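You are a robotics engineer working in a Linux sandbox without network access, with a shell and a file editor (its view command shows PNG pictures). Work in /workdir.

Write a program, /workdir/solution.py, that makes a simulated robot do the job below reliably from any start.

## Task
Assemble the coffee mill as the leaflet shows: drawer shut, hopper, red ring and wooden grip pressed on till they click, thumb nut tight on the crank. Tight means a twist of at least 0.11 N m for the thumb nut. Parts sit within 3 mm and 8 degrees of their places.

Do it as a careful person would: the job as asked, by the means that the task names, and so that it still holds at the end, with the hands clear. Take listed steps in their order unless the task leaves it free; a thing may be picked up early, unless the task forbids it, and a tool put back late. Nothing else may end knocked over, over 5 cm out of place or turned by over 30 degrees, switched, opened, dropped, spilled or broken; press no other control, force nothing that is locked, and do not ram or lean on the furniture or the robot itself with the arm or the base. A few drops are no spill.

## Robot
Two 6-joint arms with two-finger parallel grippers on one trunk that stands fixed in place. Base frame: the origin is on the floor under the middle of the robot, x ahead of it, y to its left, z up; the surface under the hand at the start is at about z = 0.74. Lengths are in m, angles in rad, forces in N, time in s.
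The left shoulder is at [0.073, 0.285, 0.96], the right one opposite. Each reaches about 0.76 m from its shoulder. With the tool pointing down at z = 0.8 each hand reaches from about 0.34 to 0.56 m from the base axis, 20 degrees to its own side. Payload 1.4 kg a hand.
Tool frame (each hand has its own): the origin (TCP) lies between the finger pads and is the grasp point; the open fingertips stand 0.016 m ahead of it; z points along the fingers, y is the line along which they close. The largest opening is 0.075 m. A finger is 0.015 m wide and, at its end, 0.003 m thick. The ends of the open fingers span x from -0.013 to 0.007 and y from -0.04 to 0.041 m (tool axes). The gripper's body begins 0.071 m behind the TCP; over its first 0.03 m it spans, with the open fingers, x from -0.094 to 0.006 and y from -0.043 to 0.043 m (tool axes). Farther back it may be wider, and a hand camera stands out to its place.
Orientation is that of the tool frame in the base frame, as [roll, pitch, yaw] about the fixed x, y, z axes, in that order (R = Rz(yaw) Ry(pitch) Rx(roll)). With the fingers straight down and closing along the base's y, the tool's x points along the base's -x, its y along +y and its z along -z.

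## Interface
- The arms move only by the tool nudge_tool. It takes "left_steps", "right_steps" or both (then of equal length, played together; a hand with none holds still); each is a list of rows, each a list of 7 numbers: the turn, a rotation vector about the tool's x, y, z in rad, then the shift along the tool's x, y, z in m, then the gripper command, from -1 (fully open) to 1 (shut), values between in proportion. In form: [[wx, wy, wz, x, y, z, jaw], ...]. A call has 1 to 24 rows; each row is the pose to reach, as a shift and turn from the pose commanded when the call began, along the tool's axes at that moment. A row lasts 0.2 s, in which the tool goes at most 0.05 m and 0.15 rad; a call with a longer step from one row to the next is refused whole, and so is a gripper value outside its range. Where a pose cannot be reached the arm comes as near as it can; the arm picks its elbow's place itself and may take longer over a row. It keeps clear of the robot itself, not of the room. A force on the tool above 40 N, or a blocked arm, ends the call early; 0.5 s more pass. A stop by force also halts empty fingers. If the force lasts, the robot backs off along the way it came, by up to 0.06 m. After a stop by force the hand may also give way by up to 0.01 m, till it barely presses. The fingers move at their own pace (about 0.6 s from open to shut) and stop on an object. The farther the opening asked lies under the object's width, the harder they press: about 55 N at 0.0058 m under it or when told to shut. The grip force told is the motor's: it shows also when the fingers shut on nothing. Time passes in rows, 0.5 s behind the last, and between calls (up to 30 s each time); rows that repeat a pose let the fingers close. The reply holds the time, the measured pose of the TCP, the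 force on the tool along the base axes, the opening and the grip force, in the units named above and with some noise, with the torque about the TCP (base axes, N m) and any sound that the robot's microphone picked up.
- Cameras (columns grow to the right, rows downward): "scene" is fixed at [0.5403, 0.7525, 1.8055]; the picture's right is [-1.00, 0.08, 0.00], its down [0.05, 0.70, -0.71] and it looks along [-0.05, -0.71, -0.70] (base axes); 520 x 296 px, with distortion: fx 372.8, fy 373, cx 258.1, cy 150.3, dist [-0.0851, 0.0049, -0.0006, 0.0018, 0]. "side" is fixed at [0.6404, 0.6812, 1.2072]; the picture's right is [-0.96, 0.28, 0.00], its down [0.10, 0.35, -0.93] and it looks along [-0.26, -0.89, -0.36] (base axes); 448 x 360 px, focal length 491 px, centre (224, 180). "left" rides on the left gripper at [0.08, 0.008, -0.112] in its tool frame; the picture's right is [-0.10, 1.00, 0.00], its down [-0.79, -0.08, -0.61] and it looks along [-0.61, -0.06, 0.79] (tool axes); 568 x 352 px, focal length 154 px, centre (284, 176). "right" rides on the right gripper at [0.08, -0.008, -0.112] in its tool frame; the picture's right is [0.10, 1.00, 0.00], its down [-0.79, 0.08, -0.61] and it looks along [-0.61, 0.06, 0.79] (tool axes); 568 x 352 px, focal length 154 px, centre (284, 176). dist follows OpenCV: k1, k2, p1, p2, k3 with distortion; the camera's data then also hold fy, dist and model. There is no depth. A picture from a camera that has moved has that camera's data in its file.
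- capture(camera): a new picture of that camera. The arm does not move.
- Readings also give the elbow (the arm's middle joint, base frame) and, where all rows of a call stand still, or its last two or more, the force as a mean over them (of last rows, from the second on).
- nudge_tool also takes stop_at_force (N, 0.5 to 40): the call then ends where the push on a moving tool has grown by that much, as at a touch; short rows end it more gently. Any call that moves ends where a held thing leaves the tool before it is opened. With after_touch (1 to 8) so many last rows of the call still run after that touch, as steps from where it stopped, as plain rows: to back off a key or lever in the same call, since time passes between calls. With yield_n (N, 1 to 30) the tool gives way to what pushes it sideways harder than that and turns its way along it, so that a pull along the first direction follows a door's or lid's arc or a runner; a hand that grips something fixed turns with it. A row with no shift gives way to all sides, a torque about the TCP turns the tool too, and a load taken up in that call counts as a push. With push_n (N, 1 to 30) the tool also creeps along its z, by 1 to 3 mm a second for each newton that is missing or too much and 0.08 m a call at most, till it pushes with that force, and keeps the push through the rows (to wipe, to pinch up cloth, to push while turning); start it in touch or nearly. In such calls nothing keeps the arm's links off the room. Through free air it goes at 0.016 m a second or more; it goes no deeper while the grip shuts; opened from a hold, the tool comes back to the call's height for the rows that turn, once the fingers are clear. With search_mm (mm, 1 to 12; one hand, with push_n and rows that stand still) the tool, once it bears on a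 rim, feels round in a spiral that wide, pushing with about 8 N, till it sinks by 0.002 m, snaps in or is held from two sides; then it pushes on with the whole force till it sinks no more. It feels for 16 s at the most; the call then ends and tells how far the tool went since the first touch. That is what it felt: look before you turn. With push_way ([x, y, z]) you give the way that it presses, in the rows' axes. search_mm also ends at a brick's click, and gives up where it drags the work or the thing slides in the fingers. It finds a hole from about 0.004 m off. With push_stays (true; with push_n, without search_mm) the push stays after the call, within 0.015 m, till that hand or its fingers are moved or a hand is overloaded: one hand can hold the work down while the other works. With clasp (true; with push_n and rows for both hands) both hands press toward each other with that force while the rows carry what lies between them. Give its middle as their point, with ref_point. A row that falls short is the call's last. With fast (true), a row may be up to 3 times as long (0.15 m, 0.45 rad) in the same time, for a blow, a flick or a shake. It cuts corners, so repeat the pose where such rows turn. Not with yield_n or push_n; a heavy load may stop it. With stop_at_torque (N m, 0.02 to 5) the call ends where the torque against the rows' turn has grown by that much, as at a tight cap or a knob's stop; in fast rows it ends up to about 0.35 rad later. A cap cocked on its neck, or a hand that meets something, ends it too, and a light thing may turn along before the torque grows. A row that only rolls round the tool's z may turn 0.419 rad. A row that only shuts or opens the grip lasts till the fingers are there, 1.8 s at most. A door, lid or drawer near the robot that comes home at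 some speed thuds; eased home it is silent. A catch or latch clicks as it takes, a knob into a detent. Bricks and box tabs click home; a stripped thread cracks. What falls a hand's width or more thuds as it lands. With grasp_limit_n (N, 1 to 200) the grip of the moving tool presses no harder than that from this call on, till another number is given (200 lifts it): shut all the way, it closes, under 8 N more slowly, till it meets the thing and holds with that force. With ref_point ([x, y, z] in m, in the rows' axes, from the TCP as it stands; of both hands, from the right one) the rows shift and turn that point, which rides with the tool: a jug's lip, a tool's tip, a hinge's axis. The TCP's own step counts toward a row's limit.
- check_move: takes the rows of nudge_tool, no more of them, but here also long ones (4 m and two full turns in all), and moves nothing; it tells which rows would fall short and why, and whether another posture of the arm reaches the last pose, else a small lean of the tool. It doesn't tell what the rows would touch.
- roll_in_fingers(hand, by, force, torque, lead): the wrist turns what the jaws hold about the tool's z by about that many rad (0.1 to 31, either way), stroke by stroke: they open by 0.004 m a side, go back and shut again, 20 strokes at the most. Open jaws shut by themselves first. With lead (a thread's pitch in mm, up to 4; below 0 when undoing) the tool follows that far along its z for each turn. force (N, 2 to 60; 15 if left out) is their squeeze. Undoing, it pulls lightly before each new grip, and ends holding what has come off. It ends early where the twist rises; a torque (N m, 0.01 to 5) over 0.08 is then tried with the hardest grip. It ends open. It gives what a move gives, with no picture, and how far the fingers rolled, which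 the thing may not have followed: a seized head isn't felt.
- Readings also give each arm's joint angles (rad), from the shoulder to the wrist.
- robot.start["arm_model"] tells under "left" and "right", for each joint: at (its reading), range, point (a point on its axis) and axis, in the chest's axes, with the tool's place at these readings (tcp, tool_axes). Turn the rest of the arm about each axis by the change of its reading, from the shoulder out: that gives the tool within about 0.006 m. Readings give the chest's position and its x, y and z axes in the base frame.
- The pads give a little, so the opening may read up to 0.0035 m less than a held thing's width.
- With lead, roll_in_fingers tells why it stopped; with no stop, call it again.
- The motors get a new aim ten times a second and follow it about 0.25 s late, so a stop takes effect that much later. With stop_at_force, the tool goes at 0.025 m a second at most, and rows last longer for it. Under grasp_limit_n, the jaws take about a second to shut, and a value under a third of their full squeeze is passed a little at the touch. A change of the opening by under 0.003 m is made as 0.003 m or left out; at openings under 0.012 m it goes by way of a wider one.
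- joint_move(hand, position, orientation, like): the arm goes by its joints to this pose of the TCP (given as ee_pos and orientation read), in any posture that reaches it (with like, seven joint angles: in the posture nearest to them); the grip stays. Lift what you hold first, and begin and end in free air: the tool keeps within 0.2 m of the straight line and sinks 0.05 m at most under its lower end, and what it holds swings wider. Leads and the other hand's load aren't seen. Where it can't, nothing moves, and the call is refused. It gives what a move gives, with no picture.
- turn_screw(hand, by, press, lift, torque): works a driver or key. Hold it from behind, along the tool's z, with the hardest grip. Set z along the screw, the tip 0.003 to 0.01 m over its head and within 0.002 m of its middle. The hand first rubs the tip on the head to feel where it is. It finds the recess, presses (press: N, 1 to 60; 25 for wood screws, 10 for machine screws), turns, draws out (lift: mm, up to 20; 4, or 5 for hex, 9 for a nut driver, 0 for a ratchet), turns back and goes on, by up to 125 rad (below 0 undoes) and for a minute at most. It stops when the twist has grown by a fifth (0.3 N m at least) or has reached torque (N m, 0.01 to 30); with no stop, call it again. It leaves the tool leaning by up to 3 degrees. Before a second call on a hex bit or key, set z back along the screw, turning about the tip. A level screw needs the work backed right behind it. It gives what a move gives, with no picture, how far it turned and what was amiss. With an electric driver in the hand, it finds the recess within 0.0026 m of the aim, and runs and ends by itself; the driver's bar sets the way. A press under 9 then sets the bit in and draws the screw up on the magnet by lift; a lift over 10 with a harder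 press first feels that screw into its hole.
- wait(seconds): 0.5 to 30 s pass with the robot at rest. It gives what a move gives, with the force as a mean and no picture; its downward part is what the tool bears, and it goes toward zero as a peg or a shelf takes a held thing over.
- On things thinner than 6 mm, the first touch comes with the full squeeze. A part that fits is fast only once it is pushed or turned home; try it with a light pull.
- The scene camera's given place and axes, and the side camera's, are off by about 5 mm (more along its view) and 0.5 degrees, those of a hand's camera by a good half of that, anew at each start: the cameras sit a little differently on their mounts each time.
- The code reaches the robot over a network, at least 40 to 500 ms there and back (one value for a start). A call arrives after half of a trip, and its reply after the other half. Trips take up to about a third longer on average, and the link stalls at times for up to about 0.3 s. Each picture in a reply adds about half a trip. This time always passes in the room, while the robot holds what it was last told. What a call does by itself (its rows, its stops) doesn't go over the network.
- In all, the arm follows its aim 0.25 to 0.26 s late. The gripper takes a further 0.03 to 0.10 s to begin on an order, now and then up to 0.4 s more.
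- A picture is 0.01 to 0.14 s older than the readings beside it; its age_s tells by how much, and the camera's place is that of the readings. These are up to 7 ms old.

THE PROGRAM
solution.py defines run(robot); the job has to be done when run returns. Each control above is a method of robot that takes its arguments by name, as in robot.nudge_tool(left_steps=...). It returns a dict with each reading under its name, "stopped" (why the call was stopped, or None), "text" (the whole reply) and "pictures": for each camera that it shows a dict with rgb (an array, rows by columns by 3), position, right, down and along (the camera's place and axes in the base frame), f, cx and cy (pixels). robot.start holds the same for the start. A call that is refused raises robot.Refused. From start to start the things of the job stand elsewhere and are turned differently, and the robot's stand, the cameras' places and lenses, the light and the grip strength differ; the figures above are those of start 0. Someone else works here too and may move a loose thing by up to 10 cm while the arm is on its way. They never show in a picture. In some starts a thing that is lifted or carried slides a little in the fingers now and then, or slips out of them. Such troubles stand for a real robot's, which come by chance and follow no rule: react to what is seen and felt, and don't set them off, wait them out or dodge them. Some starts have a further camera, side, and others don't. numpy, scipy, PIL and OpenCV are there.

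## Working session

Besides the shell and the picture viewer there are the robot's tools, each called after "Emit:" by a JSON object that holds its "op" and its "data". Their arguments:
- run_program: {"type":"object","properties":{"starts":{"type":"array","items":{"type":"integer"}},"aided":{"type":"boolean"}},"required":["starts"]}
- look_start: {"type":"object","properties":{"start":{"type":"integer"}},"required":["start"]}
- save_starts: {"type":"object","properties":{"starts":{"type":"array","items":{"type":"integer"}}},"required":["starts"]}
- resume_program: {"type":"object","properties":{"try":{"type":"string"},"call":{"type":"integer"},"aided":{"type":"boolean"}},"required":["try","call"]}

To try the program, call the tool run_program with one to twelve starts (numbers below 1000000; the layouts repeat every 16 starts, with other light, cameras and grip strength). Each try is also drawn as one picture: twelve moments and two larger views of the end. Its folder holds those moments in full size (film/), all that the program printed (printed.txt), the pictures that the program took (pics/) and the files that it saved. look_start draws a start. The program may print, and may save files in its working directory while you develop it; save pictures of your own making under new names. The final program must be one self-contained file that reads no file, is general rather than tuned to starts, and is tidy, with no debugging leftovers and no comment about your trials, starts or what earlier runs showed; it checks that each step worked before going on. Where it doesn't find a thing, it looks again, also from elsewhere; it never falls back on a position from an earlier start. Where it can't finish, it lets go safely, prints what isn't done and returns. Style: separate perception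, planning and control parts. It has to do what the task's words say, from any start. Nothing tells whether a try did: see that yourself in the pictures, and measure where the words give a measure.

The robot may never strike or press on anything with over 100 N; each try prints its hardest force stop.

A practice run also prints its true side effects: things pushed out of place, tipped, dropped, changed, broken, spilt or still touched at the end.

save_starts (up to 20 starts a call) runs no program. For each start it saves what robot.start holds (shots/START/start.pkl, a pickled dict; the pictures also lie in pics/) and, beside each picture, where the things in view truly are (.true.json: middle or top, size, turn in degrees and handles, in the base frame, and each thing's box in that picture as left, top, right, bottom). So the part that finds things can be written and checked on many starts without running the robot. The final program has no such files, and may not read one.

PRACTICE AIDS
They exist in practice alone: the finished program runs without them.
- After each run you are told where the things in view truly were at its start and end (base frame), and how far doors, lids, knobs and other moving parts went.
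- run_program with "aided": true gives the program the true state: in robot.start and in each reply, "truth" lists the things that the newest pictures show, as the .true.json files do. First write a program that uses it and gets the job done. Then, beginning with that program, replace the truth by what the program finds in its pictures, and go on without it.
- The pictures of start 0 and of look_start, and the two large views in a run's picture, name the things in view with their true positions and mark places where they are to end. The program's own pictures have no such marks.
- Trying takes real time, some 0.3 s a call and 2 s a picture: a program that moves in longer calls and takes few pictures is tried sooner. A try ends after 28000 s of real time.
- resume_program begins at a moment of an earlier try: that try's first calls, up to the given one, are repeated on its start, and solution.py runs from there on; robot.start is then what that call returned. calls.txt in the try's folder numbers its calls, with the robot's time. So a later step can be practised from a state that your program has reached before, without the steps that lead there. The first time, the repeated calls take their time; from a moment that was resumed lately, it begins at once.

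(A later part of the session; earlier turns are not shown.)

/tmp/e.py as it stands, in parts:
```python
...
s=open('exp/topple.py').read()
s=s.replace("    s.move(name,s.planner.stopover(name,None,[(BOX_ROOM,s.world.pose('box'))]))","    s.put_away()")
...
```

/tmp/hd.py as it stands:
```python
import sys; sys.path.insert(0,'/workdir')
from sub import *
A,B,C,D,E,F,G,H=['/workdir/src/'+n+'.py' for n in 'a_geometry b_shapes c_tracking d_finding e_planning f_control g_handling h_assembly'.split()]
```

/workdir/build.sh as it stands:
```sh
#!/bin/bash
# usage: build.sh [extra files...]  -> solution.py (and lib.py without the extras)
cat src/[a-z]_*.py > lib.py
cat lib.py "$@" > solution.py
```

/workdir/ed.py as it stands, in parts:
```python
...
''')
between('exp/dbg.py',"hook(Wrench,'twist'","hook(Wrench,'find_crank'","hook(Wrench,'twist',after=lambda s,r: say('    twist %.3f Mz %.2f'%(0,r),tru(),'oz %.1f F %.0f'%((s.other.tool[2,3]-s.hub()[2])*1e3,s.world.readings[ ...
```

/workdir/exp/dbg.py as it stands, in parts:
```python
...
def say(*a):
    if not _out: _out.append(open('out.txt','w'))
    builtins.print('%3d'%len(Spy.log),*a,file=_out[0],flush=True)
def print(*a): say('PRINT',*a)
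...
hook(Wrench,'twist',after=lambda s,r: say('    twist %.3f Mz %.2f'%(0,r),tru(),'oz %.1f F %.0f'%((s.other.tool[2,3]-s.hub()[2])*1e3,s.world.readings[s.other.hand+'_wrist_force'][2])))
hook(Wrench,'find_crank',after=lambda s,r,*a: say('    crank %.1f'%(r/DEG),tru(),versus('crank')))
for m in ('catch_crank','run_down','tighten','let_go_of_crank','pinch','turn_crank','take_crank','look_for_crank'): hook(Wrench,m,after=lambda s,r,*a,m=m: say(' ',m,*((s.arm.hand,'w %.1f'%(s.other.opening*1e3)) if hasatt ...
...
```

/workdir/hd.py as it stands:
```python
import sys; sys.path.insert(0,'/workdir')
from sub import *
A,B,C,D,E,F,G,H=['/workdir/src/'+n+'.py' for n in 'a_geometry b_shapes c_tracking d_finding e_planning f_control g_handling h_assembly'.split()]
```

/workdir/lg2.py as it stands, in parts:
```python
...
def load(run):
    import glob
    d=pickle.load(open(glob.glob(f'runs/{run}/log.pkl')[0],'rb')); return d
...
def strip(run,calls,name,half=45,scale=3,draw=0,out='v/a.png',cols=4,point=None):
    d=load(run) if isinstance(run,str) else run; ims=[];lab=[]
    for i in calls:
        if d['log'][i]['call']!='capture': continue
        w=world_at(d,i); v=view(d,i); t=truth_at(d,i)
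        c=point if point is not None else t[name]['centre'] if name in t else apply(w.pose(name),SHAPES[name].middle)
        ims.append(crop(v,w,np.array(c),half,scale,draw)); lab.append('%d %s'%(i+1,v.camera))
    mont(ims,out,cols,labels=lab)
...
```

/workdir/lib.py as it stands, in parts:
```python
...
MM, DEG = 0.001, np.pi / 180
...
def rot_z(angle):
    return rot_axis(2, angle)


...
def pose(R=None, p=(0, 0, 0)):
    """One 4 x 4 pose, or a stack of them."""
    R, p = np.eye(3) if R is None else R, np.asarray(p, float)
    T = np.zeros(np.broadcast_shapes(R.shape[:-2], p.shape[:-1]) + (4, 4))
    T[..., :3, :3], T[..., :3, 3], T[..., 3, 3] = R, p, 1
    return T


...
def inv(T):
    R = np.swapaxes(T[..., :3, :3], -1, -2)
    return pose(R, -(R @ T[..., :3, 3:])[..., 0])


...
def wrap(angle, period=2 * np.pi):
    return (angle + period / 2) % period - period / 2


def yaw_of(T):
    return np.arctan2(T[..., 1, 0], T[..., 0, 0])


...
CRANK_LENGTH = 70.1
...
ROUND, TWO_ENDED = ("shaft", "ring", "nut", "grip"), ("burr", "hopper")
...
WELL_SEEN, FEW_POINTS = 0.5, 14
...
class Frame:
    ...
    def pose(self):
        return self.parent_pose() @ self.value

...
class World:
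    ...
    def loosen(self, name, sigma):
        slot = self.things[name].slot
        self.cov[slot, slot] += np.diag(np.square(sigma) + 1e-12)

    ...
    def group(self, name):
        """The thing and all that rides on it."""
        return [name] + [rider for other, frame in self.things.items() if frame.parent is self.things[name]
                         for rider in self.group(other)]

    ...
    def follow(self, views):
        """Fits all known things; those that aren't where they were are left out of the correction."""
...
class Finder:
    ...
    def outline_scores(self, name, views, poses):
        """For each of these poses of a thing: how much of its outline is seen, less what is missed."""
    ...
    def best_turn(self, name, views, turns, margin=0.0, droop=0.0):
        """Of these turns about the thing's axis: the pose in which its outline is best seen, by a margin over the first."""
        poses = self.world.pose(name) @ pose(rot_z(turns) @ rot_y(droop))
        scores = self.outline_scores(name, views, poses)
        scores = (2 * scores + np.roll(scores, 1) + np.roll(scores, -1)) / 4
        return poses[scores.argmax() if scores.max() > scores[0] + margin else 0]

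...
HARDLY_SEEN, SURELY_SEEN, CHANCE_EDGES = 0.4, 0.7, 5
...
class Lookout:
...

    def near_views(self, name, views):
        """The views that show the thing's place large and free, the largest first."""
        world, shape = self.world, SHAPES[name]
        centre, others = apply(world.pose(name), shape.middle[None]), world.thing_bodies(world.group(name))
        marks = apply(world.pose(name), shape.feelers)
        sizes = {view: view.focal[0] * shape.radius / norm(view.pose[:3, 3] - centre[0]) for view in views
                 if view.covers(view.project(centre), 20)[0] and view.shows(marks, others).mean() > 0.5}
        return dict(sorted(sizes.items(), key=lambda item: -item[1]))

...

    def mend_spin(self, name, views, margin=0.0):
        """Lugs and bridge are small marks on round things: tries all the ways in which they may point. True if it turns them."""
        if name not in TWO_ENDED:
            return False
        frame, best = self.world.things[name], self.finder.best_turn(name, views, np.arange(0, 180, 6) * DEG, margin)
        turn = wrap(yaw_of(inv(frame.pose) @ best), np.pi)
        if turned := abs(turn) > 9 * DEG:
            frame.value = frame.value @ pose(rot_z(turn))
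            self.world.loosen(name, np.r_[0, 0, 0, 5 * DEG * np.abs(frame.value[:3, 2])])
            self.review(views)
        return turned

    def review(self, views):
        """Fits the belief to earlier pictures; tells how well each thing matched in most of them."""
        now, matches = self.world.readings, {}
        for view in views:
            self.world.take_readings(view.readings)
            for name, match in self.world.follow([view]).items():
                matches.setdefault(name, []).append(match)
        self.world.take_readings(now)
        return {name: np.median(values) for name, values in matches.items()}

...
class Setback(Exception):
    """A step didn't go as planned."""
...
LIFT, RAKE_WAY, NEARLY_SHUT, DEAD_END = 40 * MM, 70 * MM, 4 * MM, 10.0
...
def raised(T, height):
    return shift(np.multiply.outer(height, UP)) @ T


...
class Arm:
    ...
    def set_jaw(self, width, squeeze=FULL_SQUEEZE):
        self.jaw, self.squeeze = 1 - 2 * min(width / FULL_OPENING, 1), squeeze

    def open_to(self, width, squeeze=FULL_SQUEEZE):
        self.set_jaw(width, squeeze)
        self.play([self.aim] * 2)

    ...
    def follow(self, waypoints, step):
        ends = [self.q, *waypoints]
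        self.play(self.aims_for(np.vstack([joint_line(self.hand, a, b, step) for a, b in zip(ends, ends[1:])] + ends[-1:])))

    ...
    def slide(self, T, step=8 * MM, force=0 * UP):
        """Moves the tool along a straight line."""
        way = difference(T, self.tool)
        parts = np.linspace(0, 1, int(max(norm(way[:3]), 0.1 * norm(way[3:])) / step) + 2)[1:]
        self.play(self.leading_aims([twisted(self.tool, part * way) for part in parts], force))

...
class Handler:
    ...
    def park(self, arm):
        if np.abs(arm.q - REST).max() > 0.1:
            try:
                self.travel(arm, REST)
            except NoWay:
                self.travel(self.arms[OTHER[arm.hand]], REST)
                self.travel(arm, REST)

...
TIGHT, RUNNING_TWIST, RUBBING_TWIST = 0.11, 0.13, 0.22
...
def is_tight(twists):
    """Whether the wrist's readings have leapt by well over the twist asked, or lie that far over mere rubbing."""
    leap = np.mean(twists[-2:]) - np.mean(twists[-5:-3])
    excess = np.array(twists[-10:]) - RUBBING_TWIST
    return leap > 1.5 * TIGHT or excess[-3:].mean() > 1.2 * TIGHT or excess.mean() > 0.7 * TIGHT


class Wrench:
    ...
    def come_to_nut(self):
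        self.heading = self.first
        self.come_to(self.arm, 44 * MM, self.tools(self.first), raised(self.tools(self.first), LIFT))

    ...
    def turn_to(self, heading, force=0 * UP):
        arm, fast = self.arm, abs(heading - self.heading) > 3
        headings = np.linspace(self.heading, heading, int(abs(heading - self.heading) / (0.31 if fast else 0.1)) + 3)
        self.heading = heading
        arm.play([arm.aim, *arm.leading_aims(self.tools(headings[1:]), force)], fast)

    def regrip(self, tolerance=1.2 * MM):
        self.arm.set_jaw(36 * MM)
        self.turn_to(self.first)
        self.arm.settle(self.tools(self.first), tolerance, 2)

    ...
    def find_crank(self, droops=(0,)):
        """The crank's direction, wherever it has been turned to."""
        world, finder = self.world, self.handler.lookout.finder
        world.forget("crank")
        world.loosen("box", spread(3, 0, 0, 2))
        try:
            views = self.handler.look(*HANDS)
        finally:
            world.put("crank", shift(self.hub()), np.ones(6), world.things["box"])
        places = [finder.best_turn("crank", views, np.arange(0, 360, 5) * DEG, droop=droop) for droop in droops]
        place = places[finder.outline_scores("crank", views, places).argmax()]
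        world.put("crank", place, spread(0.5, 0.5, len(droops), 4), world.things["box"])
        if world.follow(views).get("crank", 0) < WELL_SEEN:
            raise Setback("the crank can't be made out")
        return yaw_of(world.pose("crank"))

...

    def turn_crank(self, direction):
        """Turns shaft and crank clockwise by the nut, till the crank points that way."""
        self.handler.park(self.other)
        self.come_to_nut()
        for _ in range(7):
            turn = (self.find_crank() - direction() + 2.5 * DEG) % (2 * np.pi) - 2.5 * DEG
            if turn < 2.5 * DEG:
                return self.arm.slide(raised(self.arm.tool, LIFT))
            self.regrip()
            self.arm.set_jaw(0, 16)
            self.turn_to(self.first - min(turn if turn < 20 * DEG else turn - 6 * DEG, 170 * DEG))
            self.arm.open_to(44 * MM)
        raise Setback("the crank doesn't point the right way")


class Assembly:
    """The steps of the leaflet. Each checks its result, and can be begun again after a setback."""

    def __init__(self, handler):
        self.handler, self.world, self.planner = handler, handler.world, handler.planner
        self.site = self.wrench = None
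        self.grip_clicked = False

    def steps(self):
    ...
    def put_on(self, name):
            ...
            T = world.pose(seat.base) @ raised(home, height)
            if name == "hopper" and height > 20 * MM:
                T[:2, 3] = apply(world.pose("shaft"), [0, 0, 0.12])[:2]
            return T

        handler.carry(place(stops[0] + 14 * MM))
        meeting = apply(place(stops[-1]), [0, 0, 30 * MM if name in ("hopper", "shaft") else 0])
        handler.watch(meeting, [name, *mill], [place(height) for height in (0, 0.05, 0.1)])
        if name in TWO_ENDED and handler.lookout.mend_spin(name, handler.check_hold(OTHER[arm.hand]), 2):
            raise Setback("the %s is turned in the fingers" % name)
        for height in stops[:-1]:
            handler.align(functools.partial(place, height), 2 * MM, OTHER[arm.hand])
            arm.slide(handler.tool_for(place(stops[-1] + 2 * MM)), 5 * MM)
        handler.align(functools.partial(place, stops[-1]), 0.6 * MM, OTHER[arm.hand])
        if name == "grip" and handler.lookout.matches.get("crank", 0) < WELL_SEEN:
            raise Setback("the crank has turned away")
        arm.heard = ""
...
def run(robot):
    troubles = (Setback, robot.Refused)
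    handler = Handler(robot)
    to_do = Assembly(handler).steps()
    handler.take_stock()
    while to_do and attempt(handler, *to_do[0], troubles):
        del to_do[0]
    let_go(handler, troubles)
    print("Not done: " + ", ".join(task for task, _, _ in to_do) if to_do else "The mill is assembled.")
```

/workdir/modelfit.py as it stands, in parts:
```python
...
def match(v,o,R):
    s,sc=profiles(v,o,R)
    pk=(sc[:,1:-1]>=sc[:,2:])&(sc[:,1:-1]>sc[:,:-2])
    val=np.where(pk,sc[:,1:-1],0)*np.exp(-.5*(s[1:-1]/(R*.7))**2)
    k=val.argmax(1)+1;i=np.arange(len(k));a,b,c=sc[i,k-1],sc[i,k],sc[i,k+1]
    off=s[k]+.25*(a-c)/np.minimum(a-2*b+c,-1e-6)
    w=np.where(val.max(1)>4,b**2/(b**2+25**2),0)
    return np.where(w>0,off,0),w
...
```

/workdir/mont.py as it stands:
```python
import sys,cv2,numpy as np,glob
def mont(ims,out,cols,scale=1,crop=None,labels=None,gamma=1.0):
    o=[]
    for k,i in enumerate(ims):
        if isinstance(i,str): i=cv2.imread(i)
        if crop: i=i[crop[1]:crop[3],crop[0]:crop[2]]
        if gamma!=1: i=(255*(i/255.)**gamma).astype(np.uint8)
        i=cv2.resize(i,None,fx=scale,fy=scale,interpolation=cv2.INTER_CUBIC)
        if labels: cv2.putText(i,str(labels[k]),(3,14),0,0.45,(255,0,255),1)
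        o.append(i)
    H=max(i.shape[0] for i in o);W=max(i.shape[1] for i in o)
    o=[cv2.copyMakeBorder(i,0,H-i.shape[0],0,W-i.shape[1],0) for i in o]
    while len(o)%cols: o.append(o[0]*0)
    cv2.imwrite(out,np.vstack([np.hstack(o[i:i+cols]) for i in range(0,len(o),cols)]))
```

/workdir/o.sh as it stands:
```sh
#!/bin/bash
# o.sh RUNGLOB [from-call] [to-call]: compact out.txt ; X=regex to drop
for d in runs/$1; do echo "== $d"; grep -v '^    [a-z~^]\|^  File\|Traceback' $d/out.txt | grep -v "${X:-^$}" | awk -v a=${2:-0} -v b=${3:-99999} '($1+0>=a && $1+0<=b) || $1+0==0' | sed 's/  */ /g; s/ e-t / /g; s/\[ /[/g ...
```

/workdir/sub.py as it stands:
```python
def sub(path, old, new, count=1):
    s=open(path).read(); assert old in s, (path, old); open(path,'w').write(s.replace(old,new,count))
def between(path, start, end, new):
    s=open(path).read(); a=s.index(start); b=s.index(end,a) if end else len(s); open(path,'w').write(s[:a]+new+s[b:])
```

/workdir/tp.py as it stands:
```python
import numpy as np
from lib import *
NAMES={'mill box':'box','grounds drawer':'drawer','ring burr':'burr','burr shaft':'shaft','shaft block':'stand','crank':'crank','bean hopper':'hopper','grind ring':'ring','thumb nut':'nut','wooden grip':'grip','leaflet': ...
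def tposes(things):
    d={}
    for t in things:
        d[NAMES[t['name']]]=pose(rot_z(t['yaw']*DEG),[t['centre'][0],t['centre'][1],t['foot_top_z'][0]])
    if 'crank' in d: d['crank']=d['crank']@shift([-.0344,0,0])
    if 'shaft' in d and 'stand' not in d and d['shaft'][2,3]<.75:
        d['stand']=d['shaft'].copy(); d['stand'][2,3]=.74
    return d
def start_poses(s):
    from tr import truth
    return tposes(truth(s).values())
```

```bash
cd /workdir && ./o.sh 040_start53 610 790 | cut -c1-190 | head -60; grep -n "WELL_SEEN" src/c_tracking.py | head -3
```

```text
== runs/040_start53
612 tighten right w 24.2 nutz 170 c 67 s-c -1 n-s -54 tilt 1 box [0.298, -0.004] 165.0
615 let_go_of_crank right w 50.2 nutz 170 c 67 s-c -2 n-s -53 tilt 1 box [0.298, -0.004] 165.0
617 crank 66.8 nutz 170 c 67 s-c -2 n-s -53 tilt 1 box [0.298, -0.004] 165.0 crank [3.3 3.5 -0.4] yaw -0 tilt 1/1 foot 159
619 PICK grip right cost 0.1 tilt 18 width 30 from [418.1 -94.] goal [328.4 65.2 909.6] yaw -8
626 look right crank 0.47
633 lifted w 28.9 grip [3.2 3.8 0.2] yaw -0 tilt 0/0 foot 40
638 look right left crank 0.41
641 look right left crank 0.32
641 aligned [0.6 -0.2 0.6] grip [4.2 3.4 0.3] yaw 0 tilt 1/1 foot 189 box [2.9 4.4 0.5] yaw 
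641 Setback in trying to put the grip on: the crank has turned away
649 crank 63.0 nutz 170 c 67 s-c -2 n-s -53 tilt 1 box [0.298, -0.004] 165.0 crank [5.2 2.8 -2.8] yaw -4 tilt 4/1 foot 159
649 look_for_crank right w 74.9 nutz 170 c 67 s-c -2 n-s -53 tilt 1 box [0.298, -0.004] 165.0
649 PICK grip right cost 0.0 tilt 14 width 30 from [358.7 -325.1] goal [332.3 63.4 905.2] yaw 3
650 lifted w 28.1 grip [1.6 2.6 1.] yaw 0 tilt 4/3 foot 237
667 aligned [-0.7 0.3 -0.] grip [2.7 3.9 0.4] yaw 0 tilt 1/1 foot 188 box [2.2 4.4 0.5] yaw 
669 inserted left 1.1 grip [3. 3.5 0.5] yaw -0 tilt 1/1 foot 170
674 SEATED grip [2.7 3.4 -0.6] yaw -0 tilt 1/1 foot 170 match 0.96 [-9.3 -69.5 169.8]
683 >> heard: snap
683 pinch right w 46.8 nutz 170 c 67 s-c -2 n-s -53 tilt 0 box [0.298, -0.004] 165.0
686 let_go_of_crank right w 72.8 nutz 170 c 67 s-c -2 n-s -53 tilt 0 box [0.298, -0.004] 165.0
693 look left right nut 0.50 right 0.52
698 look left right right 0.49
698 crank 67.1 nutz 170 c 67 s-c -2 n-s -53 tilt 0 box [0.298, -0.004] 165.0 crank [2.9 4.9 -0.5] yaw 0 tilt 0/0 foot 160
704 look left right nut 0.54
704 crank -102.3 nutz 170 c -103 s-c -1 n-s -53 tilt 0 box [0.298, -0.004] 165.0 crank [4. 3.5 -1.1] yaw 1 tilt 1/0 foot 159
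711 crank 170.5 nutz 170 c 171 s-c -2 n-s -53 tilt 0 box [0.298, -0.004] 165.0 crank [2.6 4.5 -0.6] yaw -1 tilt 0/0 foot 160
717 look left right nut 0.50
717 Setback in trying to point the crank: the crank can't be made out
724 look left right nut 0.47 crank 0.07 right 0.44 grip 0.22
724 Setback in trying to point the crank: the crank has turned away
732 crank 164.0 nutz 170 c 165 s-c -2 n-s -53 tilt 1 box [0.298, -0.004] 165.0 crank [2.7 4. -0.7] yaw -1 tilt 1/1 foot 159
732 look_for_crank right w 72.8 nutz 170 c 165 s-c -2 n-s -53 tilt 1 box [0.298, -0.004] 165.0
739 look left right nut 0.54 right 0.50
744 look left right nut 0.38
744 Setback in trying to point the crank: the crank can't be made out
750 look left right crank 0.09 right 0.44
750 Setback in trying to point the crank: the crank has turned away
758 crank 164.0 nutz 170 c 165 s-c -2 n-s -53 tilt 1 box [0.298, -0.004] 165.0 crank [2.8 4.2 -0.8] yaw -1 tilt 1/1 foot 159
758 look_for_crank right w 72.8 nutz 170 c 165 s-c -2 n-s -53 tilt 1 box [0.298, -0.004] 165.0
765 look left right nut 0.50 right 0.52
768 look left right nut 0.34
768 Setback in trying to point the crank: the crank can't be made out
774 look left right nut 0.47 crank 0.04 right 0.46 grip 0.20
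774 Setback in trying to point the crank: the crank has turned away
782 crank 163.8 nutz 170 c 165 s-c -2 n-s -53 tilt 1 box [0.298, -0.004] 165.0 crank [2.9 4.2 -0.7] yaw -1 tilt 1/1 foot 159
782 look_for_crank right w 72.8 nutz 170 c 165 s-c -2 n-s -53 tilt 1 box [0.298, -0.004] 165.0
789 look left right right 0.51
180:WELL_SEEN, FEW_POINTS = 0.5, 14
447:            missing = {name for name in names if matches.get(name, 1) < WELL_SEEN}
```

```bash
cd /workdir && cat src/c_tracking.py | sed -n 190,474p
```

```text
class Frame:
    """An uncertain pose that rides on a parent frame, or on the room."""
    size = 6

    def __init__(self, name, parent, value):
        self.name, self.parent, self.value = name, parent, value
        self.slot = None

    def parent_pose(self):
        return np.eye(4) if self.parent is None else self.parent.pose

    @property
    def pose(self):
        return self.parent_pose() @ self.value

    def correct(self, step):
        self.value = twisted(self.value, step)

    def effect(self):
        return carried(self.parent_pose()[:3, :3], self.pose[:3, 3])


class Linkage(Frame):
    """An arm's tool pose: the read joint angles, their unknown offsets, and their sag under weight."""
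    size = 10

    def __init__(self, hand, parent):
        super().__init__(hand, parent, np.array([0, 0, 0, 0, 0, 0, 0.005, 0.005, 0.05, 0.1]))
        self.q = np.zeros(6)

    def sag(self, q):
        """The lever arms of the weights that bend the second to the fifth joint."""
        shoulder, elbow, wrist, tool = chain(self.name, q)
        out, finger = rot_z(SIDE[self.name] * q[..., 0])[..., 0], tool[..., :3, 2]
        at_wrist = ((WRIST * wrist[..., :3, 0] + 0.07 * finger) * out).sum(-1)
        at_elbow = at_wrist + 1.6 * ((wrist[..., :3, 3] - elbow) * out).sum(-1)
        at_shoulder = at_elbow + 2.8 * ((elbow - shoulder) * out).sum(-1)
        sideways = 0.07 * SIDE[self.name] * (np.cross(finger, UP) * wrist[..., :3, 2]).sum(-1)
        return np.stack([at_shoulder, at_elbow, at_wrist, sideways], -1)

    def misreading(self, q):
        return self.value[:6] + (self.sag(q) * self.value[6:]) @ np.eye(4, 6, 1)

    def mounting(self):
        return self.parent.pose @ shift(-ARM_BASE[self.name])

    def true_joints(self, q):
        return q + self.misreading(q)

    @property
    def pose(self):
        return self.mounting() @ forward(self.name, self.true_joints(self.q))

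    def correct(self, step):
        self.value = self.value + step

    def effect(self):
        steps = jacobian(self.name, self.true_joints(self.q)) @ np.c_[np.eye(6), np.eye(6, 4, -1) * self.sag(self.q)]
        return carried(self.parent.pose[:3, :3], self.pose[:3, 3]) @ steps


def read_pose(reply, hand):
    return pose(Rotation.from_euler("xyz", reply[hand + "_orientation"]).as_matrix(), reply[hand + "_ee_pos"])


def limb_pose(start, end):
    z = unit(end - start)
    y = unit(np.cross(z, [0.01, 0.02, 1]))
    return pose(np.stack([np.cross(y, z), y, z], -1), start)


class World:
    """What is believed about the arms and the things, and how surely."""

    def __init__(self, start):
        self.frames, self.cov = [], np.zeros((0, 0))
        self.links, self.tools, self.cameras, self.mounts, self.opening = {}, {}, {}, {}, {}
        for hand in HANDS:
            base = self.add(Frame("base", None, pose(rot_y(-0.015), ARM_BASE[hand])), spread(7, 5, 0.6, 0.2))
            self.links[hand] = self.add(Linkage(hand, base), [.015, .025, .025, .05, .04, .04, .01, .015, .06, .08])
            self.tools[hand] = self.add(Frame(hand, self.links[hand], np.eye(4)), PLAY)
            self.mounts[hand] = inv(read_pose(start, hand)) @ stated_pose(start["pictures"][hand])
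            self.cameras[hand] = self.add(Frame("camera", self.tools[hand], self.mounts[hand]), spread(3, 3, .3, .3))
        for name, picture in start["pictures"].items():
            if name not in HANDS:
                self.cameras[name] = self.add(Frame("camera", None, stated_pose(picture)), spread(7, 7, 0.5, 0.5))
        self.things = {name: self.add(Frame(name, None, np.eye(4)), np.ones(6)) for name in SHAPES}
        self.known, self.fixtures = set(), []
        self.table = np.ones(TABLE_GRID.shape[:2], bool)
        self.take_readings(start)

    def add(self, frame, sigma):
        frame.slot = slice(len(self.cov), len(self.cov) + frame.size)
        self.frames.append(frame)
        self.cov = np.pad(self.cov, (0, frame.size))
        self.cov[frame.slot, frame.slot] = np.diag(np.square(sigma))
        return frame

    def pose(self, name):
        return self.things[name].pose

    def tool(self, hand):
        return self.tools[hand].pose

    def put(self, name, T, sigma, parent=None):
        """Believe anew that a thing is at T, riding on `parent`; sigma is along the parent's axes."""
        frame = self.things[name]
        frame.parent = parent
        frame.value = inv(frame.parent_pose()) @ T
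        self.cov[frame.slot] = self.cov[:, frame.slot] = 0
        self.known.update(self.group(name))
        self.loosen(name, sigma)

    def forget(self, name):
        self.known.difference_update(self.group(name))

    def loose(self):
        """The things that are neither held nor ride on another."""
        return [name for name, frame in self.things.items() if frame.parent is None]

    def missing(self):
        return [name for name in self.loose() if name not in self.known]

    def holder(self, name):
        return next((hand for hand in HANDS if self.things[name].parent is self.tools[hand]), None)

    def loosen(self, name, sigma):
        slot = self.things[name].slot
        self.cov[slot, slot] += np.diag(np.square(sigma) + 1e-12)

    def take_readings(self, reply):
        self.readings = reply
        for hand in HANDS:
            self.move_joints(hand, inverse(hand, read_pose(reply, hand), 0))
            self.opening[hand] = reply[hand + "_grip_width"]

    def move_joints(self, hand, q):
        """The small error that the arm's model leaves over fades as the posture changes."""
        link, play = self.links[hand], self.tools[hand]
        way = np.abs(q - link.q).max()
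        kept = np.exp(-way / 0.4 - min(way / 0.06, 0.06))
        link.q = q
        play.value = twisted(np.eye(4), kept * difference(play.value, np.eye(4)))
        self.cov[play.slot] *= kept
        self.cov[:, play.slot] *= kept
        self.cov[play.slot, play.slot] += (1 - kept ** 2) * np.diag(PLAY ** 2)

    def joints_for(self, hand, T):
        """The joint readings at which the tool truly is at T (one pose or a stack)."""
        link = self.links[hand]
        q = inverse(hand, inv(link.mounting()) @ T @ inv(self.tools[hand].value))
        return q - link.misreading(q - link.misreading(q))

    def arm_shapes(self, hand, q, opening):
        """An arm's pieces from the fingers up, where they truly are for one or many joint readings."""
        link = self.links[hand]
        shoulder, elbow, wrist, tool = chain(hand, link.true_joints(q))
        pieces = hand_shapes(tool, opening) + [(WRIST_MOTORS, wrist), (LIMB, limb_pose(elbow, wrist[..., :3, 3])),
                                               (LIMB, limb_pose(shoulder, elbow))]
        return [(shape, link.mounting() @ T) for shape, T in pieces]

    def arm_bodies(self, hand):
        pieces = hand_shapes(self.tool(hand), self.opening[hand])
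        pieces += self.arm_shapes(hand, self.links[hand].q, 0)[len(pieces):]
        return [Body(shape, T, None) for shape, T in pieces]

    def robot_bodies(self, camera):
        """The robot as a camera sees it; only a hand's own fingers are followed."""
        bodies = [Body(TRUNK, np.eye(4), None)]
        for hand in HANDS:
            arm = self.arm_bodies(hand)
            bodies += [b._replace(frame=self.tools[hand]) for b in arm[:2]] + [arm[2]] if hand == camera else arm
        return bodies

    def on_table(self, points):
        """Which of the stacked point sets lie wholly over the table."""
        cells = np.clip((points - TABLE_GRID[0, 0])[..., :2] // CELL, 0, np.array(self.table.shape) - 1).astype(int)
        return self.table[cells[..., 0], cells[..., 1]].all(-1)

    def thing_bodies(self, without=()):
        return [Body(SHAPES[name], self.pose(name), self.things[name])
                for name in SHAPES if name in self.known and name not in without] + self.fixtures

    def group(self, name):
        """The thing and all that rides on it."""
        return [name] + [rider for other, frame in self.things.items() if frame.parent is self.things[name]
                         for rider in self.group(other)]

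    def motion(self, frame):
        """The twist of a frame for a step in each of the filter's unknowns."""
        S = np.zeros((6, len(self.cov)))
        while frame is not None:
            S[:, frame.slot] = frame.effect()
            frame = frame.parent
        return S

    def save(self):
        return [(f.parent, f.value) for f in self.frames], self.cov.copy(), set(self.known)

    def restore(self, saved):
        for frame, (parent, value) in zip(self.frames, saved[0]):
            frame.parent, frame.value = parent, value
        self.cov, self.known = saved[1].copy(), set(saved[2])

    def sightings(self, view, names, narrowing):
        """The edges that one picture shows near the outlines, for each followed frame."""
        view.pose = self.cameras[view.camera].pose
        bodies = self.thing_bodies() + self.robot_bodies(view.camera)
        line = outline(view, bodies, [k for k, b in enumerate(bodies) if b.frame and b.frame.name in names])
        unsure = (line.inside == ROBOT) | ((line.inside == LID) & (line.outside == CHERRY))
        line = Outline(*(a[~unsure] for a in line))
        slopes, camera = view.slopes(line), self.motion(self.cameras[view.camera])
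        groups, reach = [], np.full(len(slopes), 2.0)
        for frame in dict.fromkeys(bodies[k].frame for k in line.owners):
            own = np.isin(line.owners, [k for k, b in enumerate(bodies) if b.frame is frame])
            if own.sum() >= 5:
                S = self.motion(frame) - camera
                doubt = np.sqrt(((slopes[own] @ (S @ self.cov @ S.T)) * slopes[own]).sum(1))
                reach[own] = np.maximum(np.minimum(2.5 * doubt, 16) * narrowing, 2)
                groups.append((frame.name, own, S))
        if not groups:
            return []
        offset, clarity = find_edges(view, line, reach)
        return [Sighting(name, S, np.c_[slopes[own], line.normals[own], np.ones(own.sum())],
                         offset[own], clarity[own], reach[own], (line.inside[own] != STEEL) + 0.25)
                for name, own, S in groups]

    def fit(self, views, names):
        """Corrects the belief by the outlines of `names`; tells for each how much of it was seen in place."""
        prior, total = np.linalg.inv(self.cov), np.zeros(len(self.cov))
        for round_ in range(9):
            seen = [s for view in views for s in self.sightings(view, names, 0.65 ** round_)]
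            step = np.zeros(len(total))
            for strictness in (1, 2, 3, 3):
                H, b = prior.copy(), -prior @ total
                for sighting in seen:
                    own_H, own_b = sighting.equations(step, strictness)
                    H, b = H + own_H, b + own_b
                step = np.linalg.solve(H, b)
            for frame in self.frames:
                frame.correct(step[frame.slot])
            total += step
            if all(s.reach.max() <= 2 and np.abs(s.moved(step)).mean() < 0.25 for s in seen):
                break
        cov = np.linalg.inv(H)
        self.cov = (cov + cov.T) / 2
        counts = {}
        for sighting in seen:
            counts[sighting.name] = counts.get(sighting.name, 0) + sighting.count(step)
        return {name: hits / points for name, (hits, points) in counts.items() if points >= FEW_POINTS}

    def follow(self, views):
        """Fits all known things; those that aren't where they were are left out of the correction."""
        names, saved, matches = self.known | set(HANDS), self.save(), {}
        while True:
            matches.update(self.fit(views, names))
            missing = {name for name in names if matches.get(name, 1) < WELL_SEEN}
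            if not missing:
                break
            names -= missing
            self.restore(saved)
        for view in views:
            view.pose, view.robot = self.cameras[view.camera].pose, self.robot_bodies(view.camera)
        return matches


class Sighting(namedtuple("Sighting", "name motion slopes offset clarity reach weight")):
    """The edges found for one frame in one picture. They share a small unknown shift and swelling."""

    def moved(self, step):
        return self.slopes[:, :6] @ (self.motion @ step)

    def equations(self, step, strictness):
        miss = (self.offset - self.moved(step)) * strictness / (self.reach + 0.5)
        weighted = self.slopes.T * (self.clarity / (1 + miss ** 2) ** 2 / (EDGE_NOISE * self.reach / 2) ** 2)
        H, b = weighted @ self.slopes, weighted @ self.offset
        shared = H[:6, 6:] @ np.linalg.inv(H[6:, 6:] + np.diag(EDGE_BIAS ** -2))
        return self.motion.T @ (H[:6, :6] - shared @ H[6:, :6]) @ self.motion, self.motion.T @ (b[:6] - shared @ b[6:])

    def count(self, step):
        hit = (np.abs(self.offset - self.moved(step)) < 1) & (self.clarity > 0.15)
        return np.array([self.weight[hit].sum(), self.weight.sum()])
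```

```bash
cd /workdir && python - <<'E'
from lg2 import *
d=load('040_start53')
strip(d,[709,710,715,716,722,723,730,731],'crank',half=55,scale=2.5,draw=1)
E
```

```text
(no output)
```

View /workdir/v/a.png

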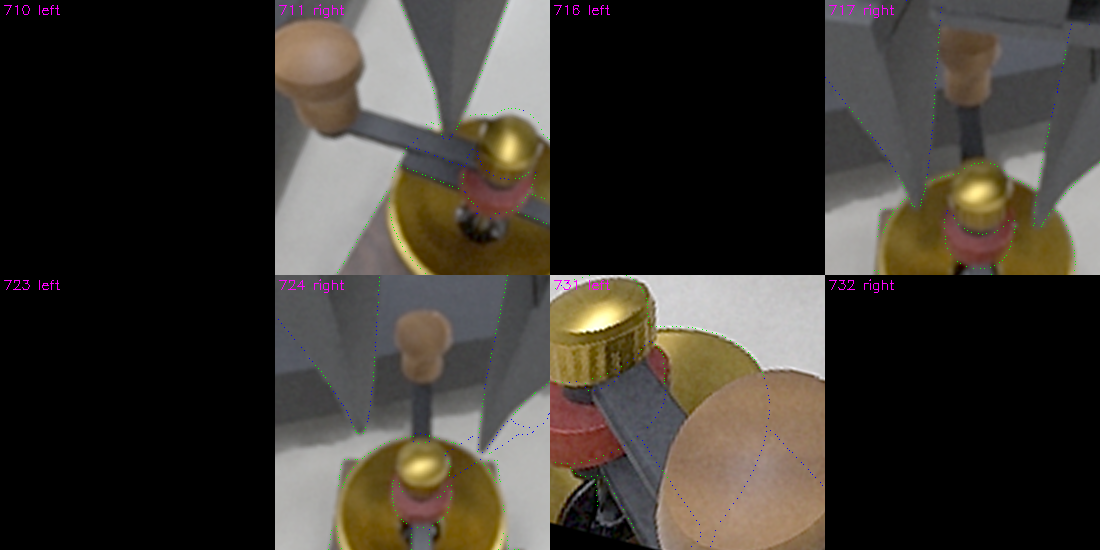

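```bash
cd /workdir && cat src/f_control.py && grep -n "matches" src/*.py | cut -c1-170
```

```text
# ======================================================================================
# Control
# ======================================================================================

STIFFNESS = np.array([80.0, 80, 80, 10, 10, 10])
FRICTION_LAG = np.array([0.005, 0.015, 0.008, 0.009, 0.007, 0.006])
SHAKE = FRICTION_LAG * [1, 1, -1, -1, -1, 1]
ROW_SHIFT, ROW_TURN, ROWS_PER_CALL = 0.048, 0.145, 24
GENTLE_SQUEEZE, FULL_SQUEEZE = 15, 200


class Arm:
    """Drives one arm by joint vectors. The joints are springs with dry friction."""

    def __init__(self, robot, world, hand, arms):
        self.robot, self.world, self.hand, self.arms = robot, world, hand, arms
        self.aim = self.q
        self.droop = np.zeros(6)
        self.jaw, self.squeeze, self.load = -1.0, FULL_SQUEEZE, 0.0
        self.heard = ""

    @property
    def q(self):
        return self.world.links[self.hand].q

    @property
    def tool(self):
        return self.world.tool(self.hand)

    @property
    def opening(self):
        return self.world.opening[self.hand]

    def joints_for(self, T):
        return self.world.joints_for(self.hand, T)

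    def rows_between(self, start, end, pace):
        step = difference(forward(self.hand, end), forward(self.hand, start))
        if norm(step[:3]) < pace * ROW_SHIFT and norm(step[3:]) < pace * ROW_TURN:
            return [end]
        return self.rows_between(start, (start + end) / 2, pace) + self.rows_between((start + end) / 2, end, pace)

    def play(self, aims, fast=False):
        """Commands these joint vectors, one to a row."""
        aims = [self.aim, *within_limits(np.array(aims), 0.06)]
        aims = [q for pair in zip(aims, aims[1:]) for q in self.rows_between(*pair, 3 if fast else 1)]
        for batch in batches(aims, ROWS_PER_CALL):
            steps = inv(forward(self.hand, self.aim)) @ forward(self.hand, batch)
            rows = np.c_[rot_log(steps[:, :3, :3]), steps[:, :3, 3], np.full(len(batch), self.jaw)].round(9)
            reply = self.robot.nudge_tool(**{self.hand + "_steps": rows.tolist()}, fast=fast, grasp_limit_n=self.squeeze)
            self.world.take_readings(reply)
            self.heard += reply["text"]
            self.aim = batch[-1]
            if reply["stopped"]:
                for arm in self.arms.values():
                    arm.aim = arm.q
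                raise Setback(reply["stopped"])
            if "out of reach" in reply["text"]:
                self.world.take_readings(self.robot.wait(seconds=1.5))
                self.aim = self.aims_for(self.q)
                raise NoWay("the %s arm fell short" % self.hand)

    def set_jaw(self, width, squeeze=FULL_SQUEEZE):
        self.jaw, self.squeeze = 1 - 2 * min(width / FULL_OPENING, 1), squeeze

    def open_to(self, width, squeeze=FULL_SQUEEZE):
        self.set_jaw(width, squeeze)
        self.play([self.aim] * 2)

    def strain(self, q, force):
        """How far the aims have to lie beyond the joints for the tool to push with this force."""
        work = forward(self.hand, q[..., None, :] + 1e-6 * np.eye(7, 6, -1))[..., :3, 3] @ force
        return (work[..., 1:] - work[..., :1]) * 1e6 / STIFFNESS

    def aims_for(self, q):
        return q + self.droop + self.strain(q, self.load * UP)

    def follow(self, waypoints, step):
        ends = [self.q, *waypoints]
        self.play(self.aims_for(np.vstack([joint_line(self.hand, a, b, step) for a, b in zip(ends, ends[1:])] + ends[-1:])))

    def leading_aims(self, tools, force=0 * UP):
        """Aims that take the tool through these poses: each is ahead of its joint by the lag of friction."""
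        q, leads = self.joints_for(np.array(tools)), [0]
        for step in np.diff(np.vstack([self.q, q]), axis=0):
            leads.append(np.clip(leads[-1] + 2 * step, -0.8 * FRICTION_LAG, 0.8 * FRICTION_LAG))
        return self.aims_for(q) + leads[1:] + self.strain(q, force)

    def slide(self, T, step=8 * MM, force=0 * UP):
        """Moves the tool along a straight line."""
        way = difference(T, self.tool)
        parts = np.linspace(0, 1, int(max(norm(way[:3]), 0.1 * norm(way[3:])) / step) + 2)[1:]
        self.play(self.leading_aims([twisted(self.tool, part * way) for part in parts], force))

    def push(self, q, force):
        """Builds up a force on what the tool touches with the joints at q."""
        self.play(np.linspace(self.aim, self.aims_for(q) + self.strain(q, force), 5)[1:])

    def press_home(self):
        """Presses down, harder and harder, till it clicks; tells whether it did."""
        q, height = self.q, self.tool[2, 3]
        for force in range(4, 37, 4):
            if "snap" not in self.heard and self.tool[2, 3] > height - 9 * MM:
                self.push(q, -force * UP)
        self.push(q, -2 * UP)
        return "snap" in self.heard

    def bear(self, load):
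        """Takes up a weight, or gives it over, without moving."""
        self.load = load
        self.push(self.q, 0 * UP)

    def settle(self, T, tolerance, tries=4):
        """Shakes the joints out of their friction till the tool rests at T; tells how far off it is."""
        q = self.joints_for(T)
        for _ in range(tries):
            if self.miss(T) < tolerance:
                break
            fading = np.r_[np.linspace(1.6, 0.5, 14) * (-1) ** np.arange(14), 0]
            self.play(self.aims_for(q) + fading[:, None] * SHAKE)
            self.droop = np.clip(self.droop + 0.6 * (q - self.q), -0.03, 0.03)
        return self.miss(T)

    def miss(self, T):
        return norm(difference(T, self.tool) * [1, 1, 0.7, 0.05, 0.05, 0.05])

src/c_tracking.py:444:        names, saved, matches = self.known | set(HANDS), self.save(), {}
src/c_tracking.py:446:            matches.update(self.fit(views, names))
src/c_tracking.py:447:            missing = {name for name in names if matches.get(name, 1) < WELL_SEEN}
src/c_tracking.py:454:        return matches
src/d_finding.py:263:        self.matches = {}
src/d_finding.py:272:        self.matches = world.follow(views)
src/d_finding.py:274:            if self.matches.get(name, 1) < SURELY_SEEN and (world.holder(name) or name in world.loose()):
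src/d_finding.py:278:                loosened, matches = world.save(), world.follow(views)
src/d_finding.py:279:                if matches.get(name, 0) > max(self.matches[name] + 0.12, 0.6):
src/d_finding.py:280:                    before, self.matches = loosened, matches
src/d_finding.py:284:            if self.matches.get(name, 1) < HARDLY_SEEN and self.is_gone(name, views):
src/d_finding.py:302:        return self.matches[name] < 0.2 or find.score < 0.25 or norm(find.pose[:3, 3] - place[:3, 3]) > 6 * MM
src/d_finding.py:318:        now, matches = self.world.readings, {}
src/d_finding.py:322:                matches.setdefault(name, []).append(match)
src/d_finding.py:324:        return {name: np.median(values) for name, values in matches.items()}
src/g_handling.py:159:            if self.lookout.matches.get(name, 1) < HARDLY_SEEN:
src/h_assembly.py:72:        if self.handler.lookout.matches.get("crank", 1) < HARDLY_SEEN:
src/h_assembly.py:349:        if name == "grip" and handler.lookout.matches.get("crank", 0) < WELL_SEEN:
src/h_assembly.py:369:        if self.handler.lookout.matches.get(name, 1) < 0.3:
src/h_assembly.py:416:        if self.handler.lookout.matches.get("crank", 1) < WELL_SEEN:
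```

```bash
cd /workdir && cp -r src src_040 && python - <<'E'
from hd import *
sub(D,'''    def near_views(self, name, views):''','''    def match(self, name, unseen=1.0):
        """How well the last look showed the outline of a thing, or of what rides on it."""
        return max((self.matches[part] for part in self.world.group(name) if part in self.matches), default=unseen)

    def near_views(self, name, views):''')
between(D,'    def mend_spin(','    def review(','''    def mend_spin(self, name, views, margin=0.0):
        """Only lugs, bridge and pin tell which way a part points: tries the other ways too. True if one of them is better."""
        frame = self.world.things[name]
        if name == "crank":
            change = pose(rot_z(np.pi), [CRANK_LENGTH * MM, 0, 0])
            as_it_is, end_for_end = self.finder.outline_scores(name, views, [frame.pose, frame.pose @ change])
            turned = end_for_end > as_it_is + CHANCE_EDGES
        elif name in TWO_ENDED:
            best = self.finder.best_turn(name, views, np.arange(0, 180, 6) * DEG, margin)
            change = pose(rot_z(wrap(yaw_of(inv(frame.pose) @ best), np.pi)))
            turned = abs(yaw_of(change)) > 9 * DEG
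        else:
            return False
        if turned:
            frame.value = frame.value @ change
            self.world.loosen(name, np.r_[0, 0, 0, 5 * DEG * np.abs(frame.value[:3, 2])])
            self.review(views)
        return turned

''')
sub(H,'''        if name in TWO_ENDED and handler.lookout.mend_spin(''','''        if name not in ROUND and handler.lookout.mend_spin(''')
sub(H,'excess.mean() > 0.7 * TIGHT','excess.mean() > 0.45 * TIGHT')
sub(H,'self.handler.lookout.matches.get("crank", 1) < HARDLY_SEEN','self.handler.lookout.match("crank") < HARDLY_SEEN')
sub(H,'self.handler.lookout.matches.get("crank", 1) < WELL_SEEN','self.handler.lookout.match("crank") < WELL_SEEN')
sub(H,'handler.lookout.matches.get("crank", 0) < WELL_SEEN','handler.lookout.match("crank", 0) < WELL_SEEN')
sub(H,'''        world, finder = self.world, self.handler.lookout.finder
''','''        world, lookout, finder = self.world, self.handler.lookout, self.handler.lookout.finder
''')
sub(H,'''        if world.follow(views).get("crank", 0) < WELL_SEEN:
''','''        lookout.matches = {"crank": 0, **world.follow(views)}
        if lookout.match("crank") < WELL_SEEN:
''')
between(H,'    def turn_crank(','class Assembly','''    def turn_crank(self, direction):
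        """Turns shaft and crank clockwise by the nut, till the crank points that way."""
        def still_to_turn():
            turn = (yaw_of(self.world.pose("crank")) - direction() + 2.5 * DEG) % (2 * np.pi) - 2.5 * DEG
            return turn if turn > 2.5 * DEG else 0

        if not still_to_turn():
            return
        self.handler.park(self.other)
        self.come_to_nut()
        for _ in range(7):
            self.find_crank()
            if not (turn := still_to_turn()):
                return self.arm.slide(raised(self.arm.tool, LIFT))
            self.regrip()
            self.arm.set_jaw(0, 16)
            self.turn_to(self.first - min(turn if turn < 20 * DEG else turn - 6 * DEG, 170 * DEG))
            self.arm.open_to(44 * MM)
        raise Setback("the crank doesn't point the right way")


''')
sub(H,'''        if lookout.match("crank") < WELL_SEEN:
            raise Setback("the crank can't be made out")
        return yaw_of(world.pose("crank"))
''','''        if lookout.match("crank") < WELL_SEEN:
            raise Setback("the crank can't be made out")
''')
sub(F,'''        self.heard = ""
''','''        self.heard, self.heard_a_pop = "", False
''')
sub(F,'''            self.heard += reply["text"]
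''','''            self.heard += reply["text"]
            self.heard_a_pop |= "pop" in reply["text"]
''')
sub(H,'''    print("Not done: " + ", ".join(task for task, _, _ in to_do) if to_do else "The mill is assembled.")''',
'''    not_done = [task for task, _, _ in to_do]
    if any(arm.heard_a_pop for arm in handler.arms.values()):
        not_done.append("press home the part that was heard to pop off")
    print("Not done: " + ", ".join(not_done) if not_done else "The mill is assembled.")''')
sub('exp/dbg.py',"say('    crank %.1f'%(r/DEG),","say('    crank %.1f'%(yaw_of(s.world.pose('crank'))/DEG),")
E
grep -n "find_crank(" src/*.py; grep -h "heard" runs/0[34]*/out.txt | sed 's/.*heard/heard/' | sort | uniq -c; grep -c pop runs/040*/out.txt | grep -v ':0'; ./build.sh exp/dbg.py; python - <<'E'
import pickle
d=pickle.load(open('/workdir/runs/040_start40/log.pkl','rb'))
print(sum('pop' in l['reply']['text'] for l in d['log']))
print(d['log'][300]['reply']['text'][-600:])
E
```

```text
src/h_assembly.py:134:            self.find_crank(DROOPS)
src/h_assembly.py:182:    def find_crank(self, droops=(0,)):
src/h_assembly.py:204:        self.find_crank(DROOPS)
src/h_assembly.py:217:            self.find_crank()
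src/h_assembly.py:395:        wrench.find_crank()
      2 heard: pop
      1 heard: pop, pop
     82 heard: snap
      1 heard: thud / stopped in row 13 (right hand): the held thing left the tool; the commanded pose is now the measured one
      1 heard: thud / stopped in row 20 (right hand): the held thing left the tool; the commanded pose is now the measured one
      1 heard: thud / stopped in row 4 (right hand): the held thing left the tool; the commanded pose is now the measured one
0
taken
```

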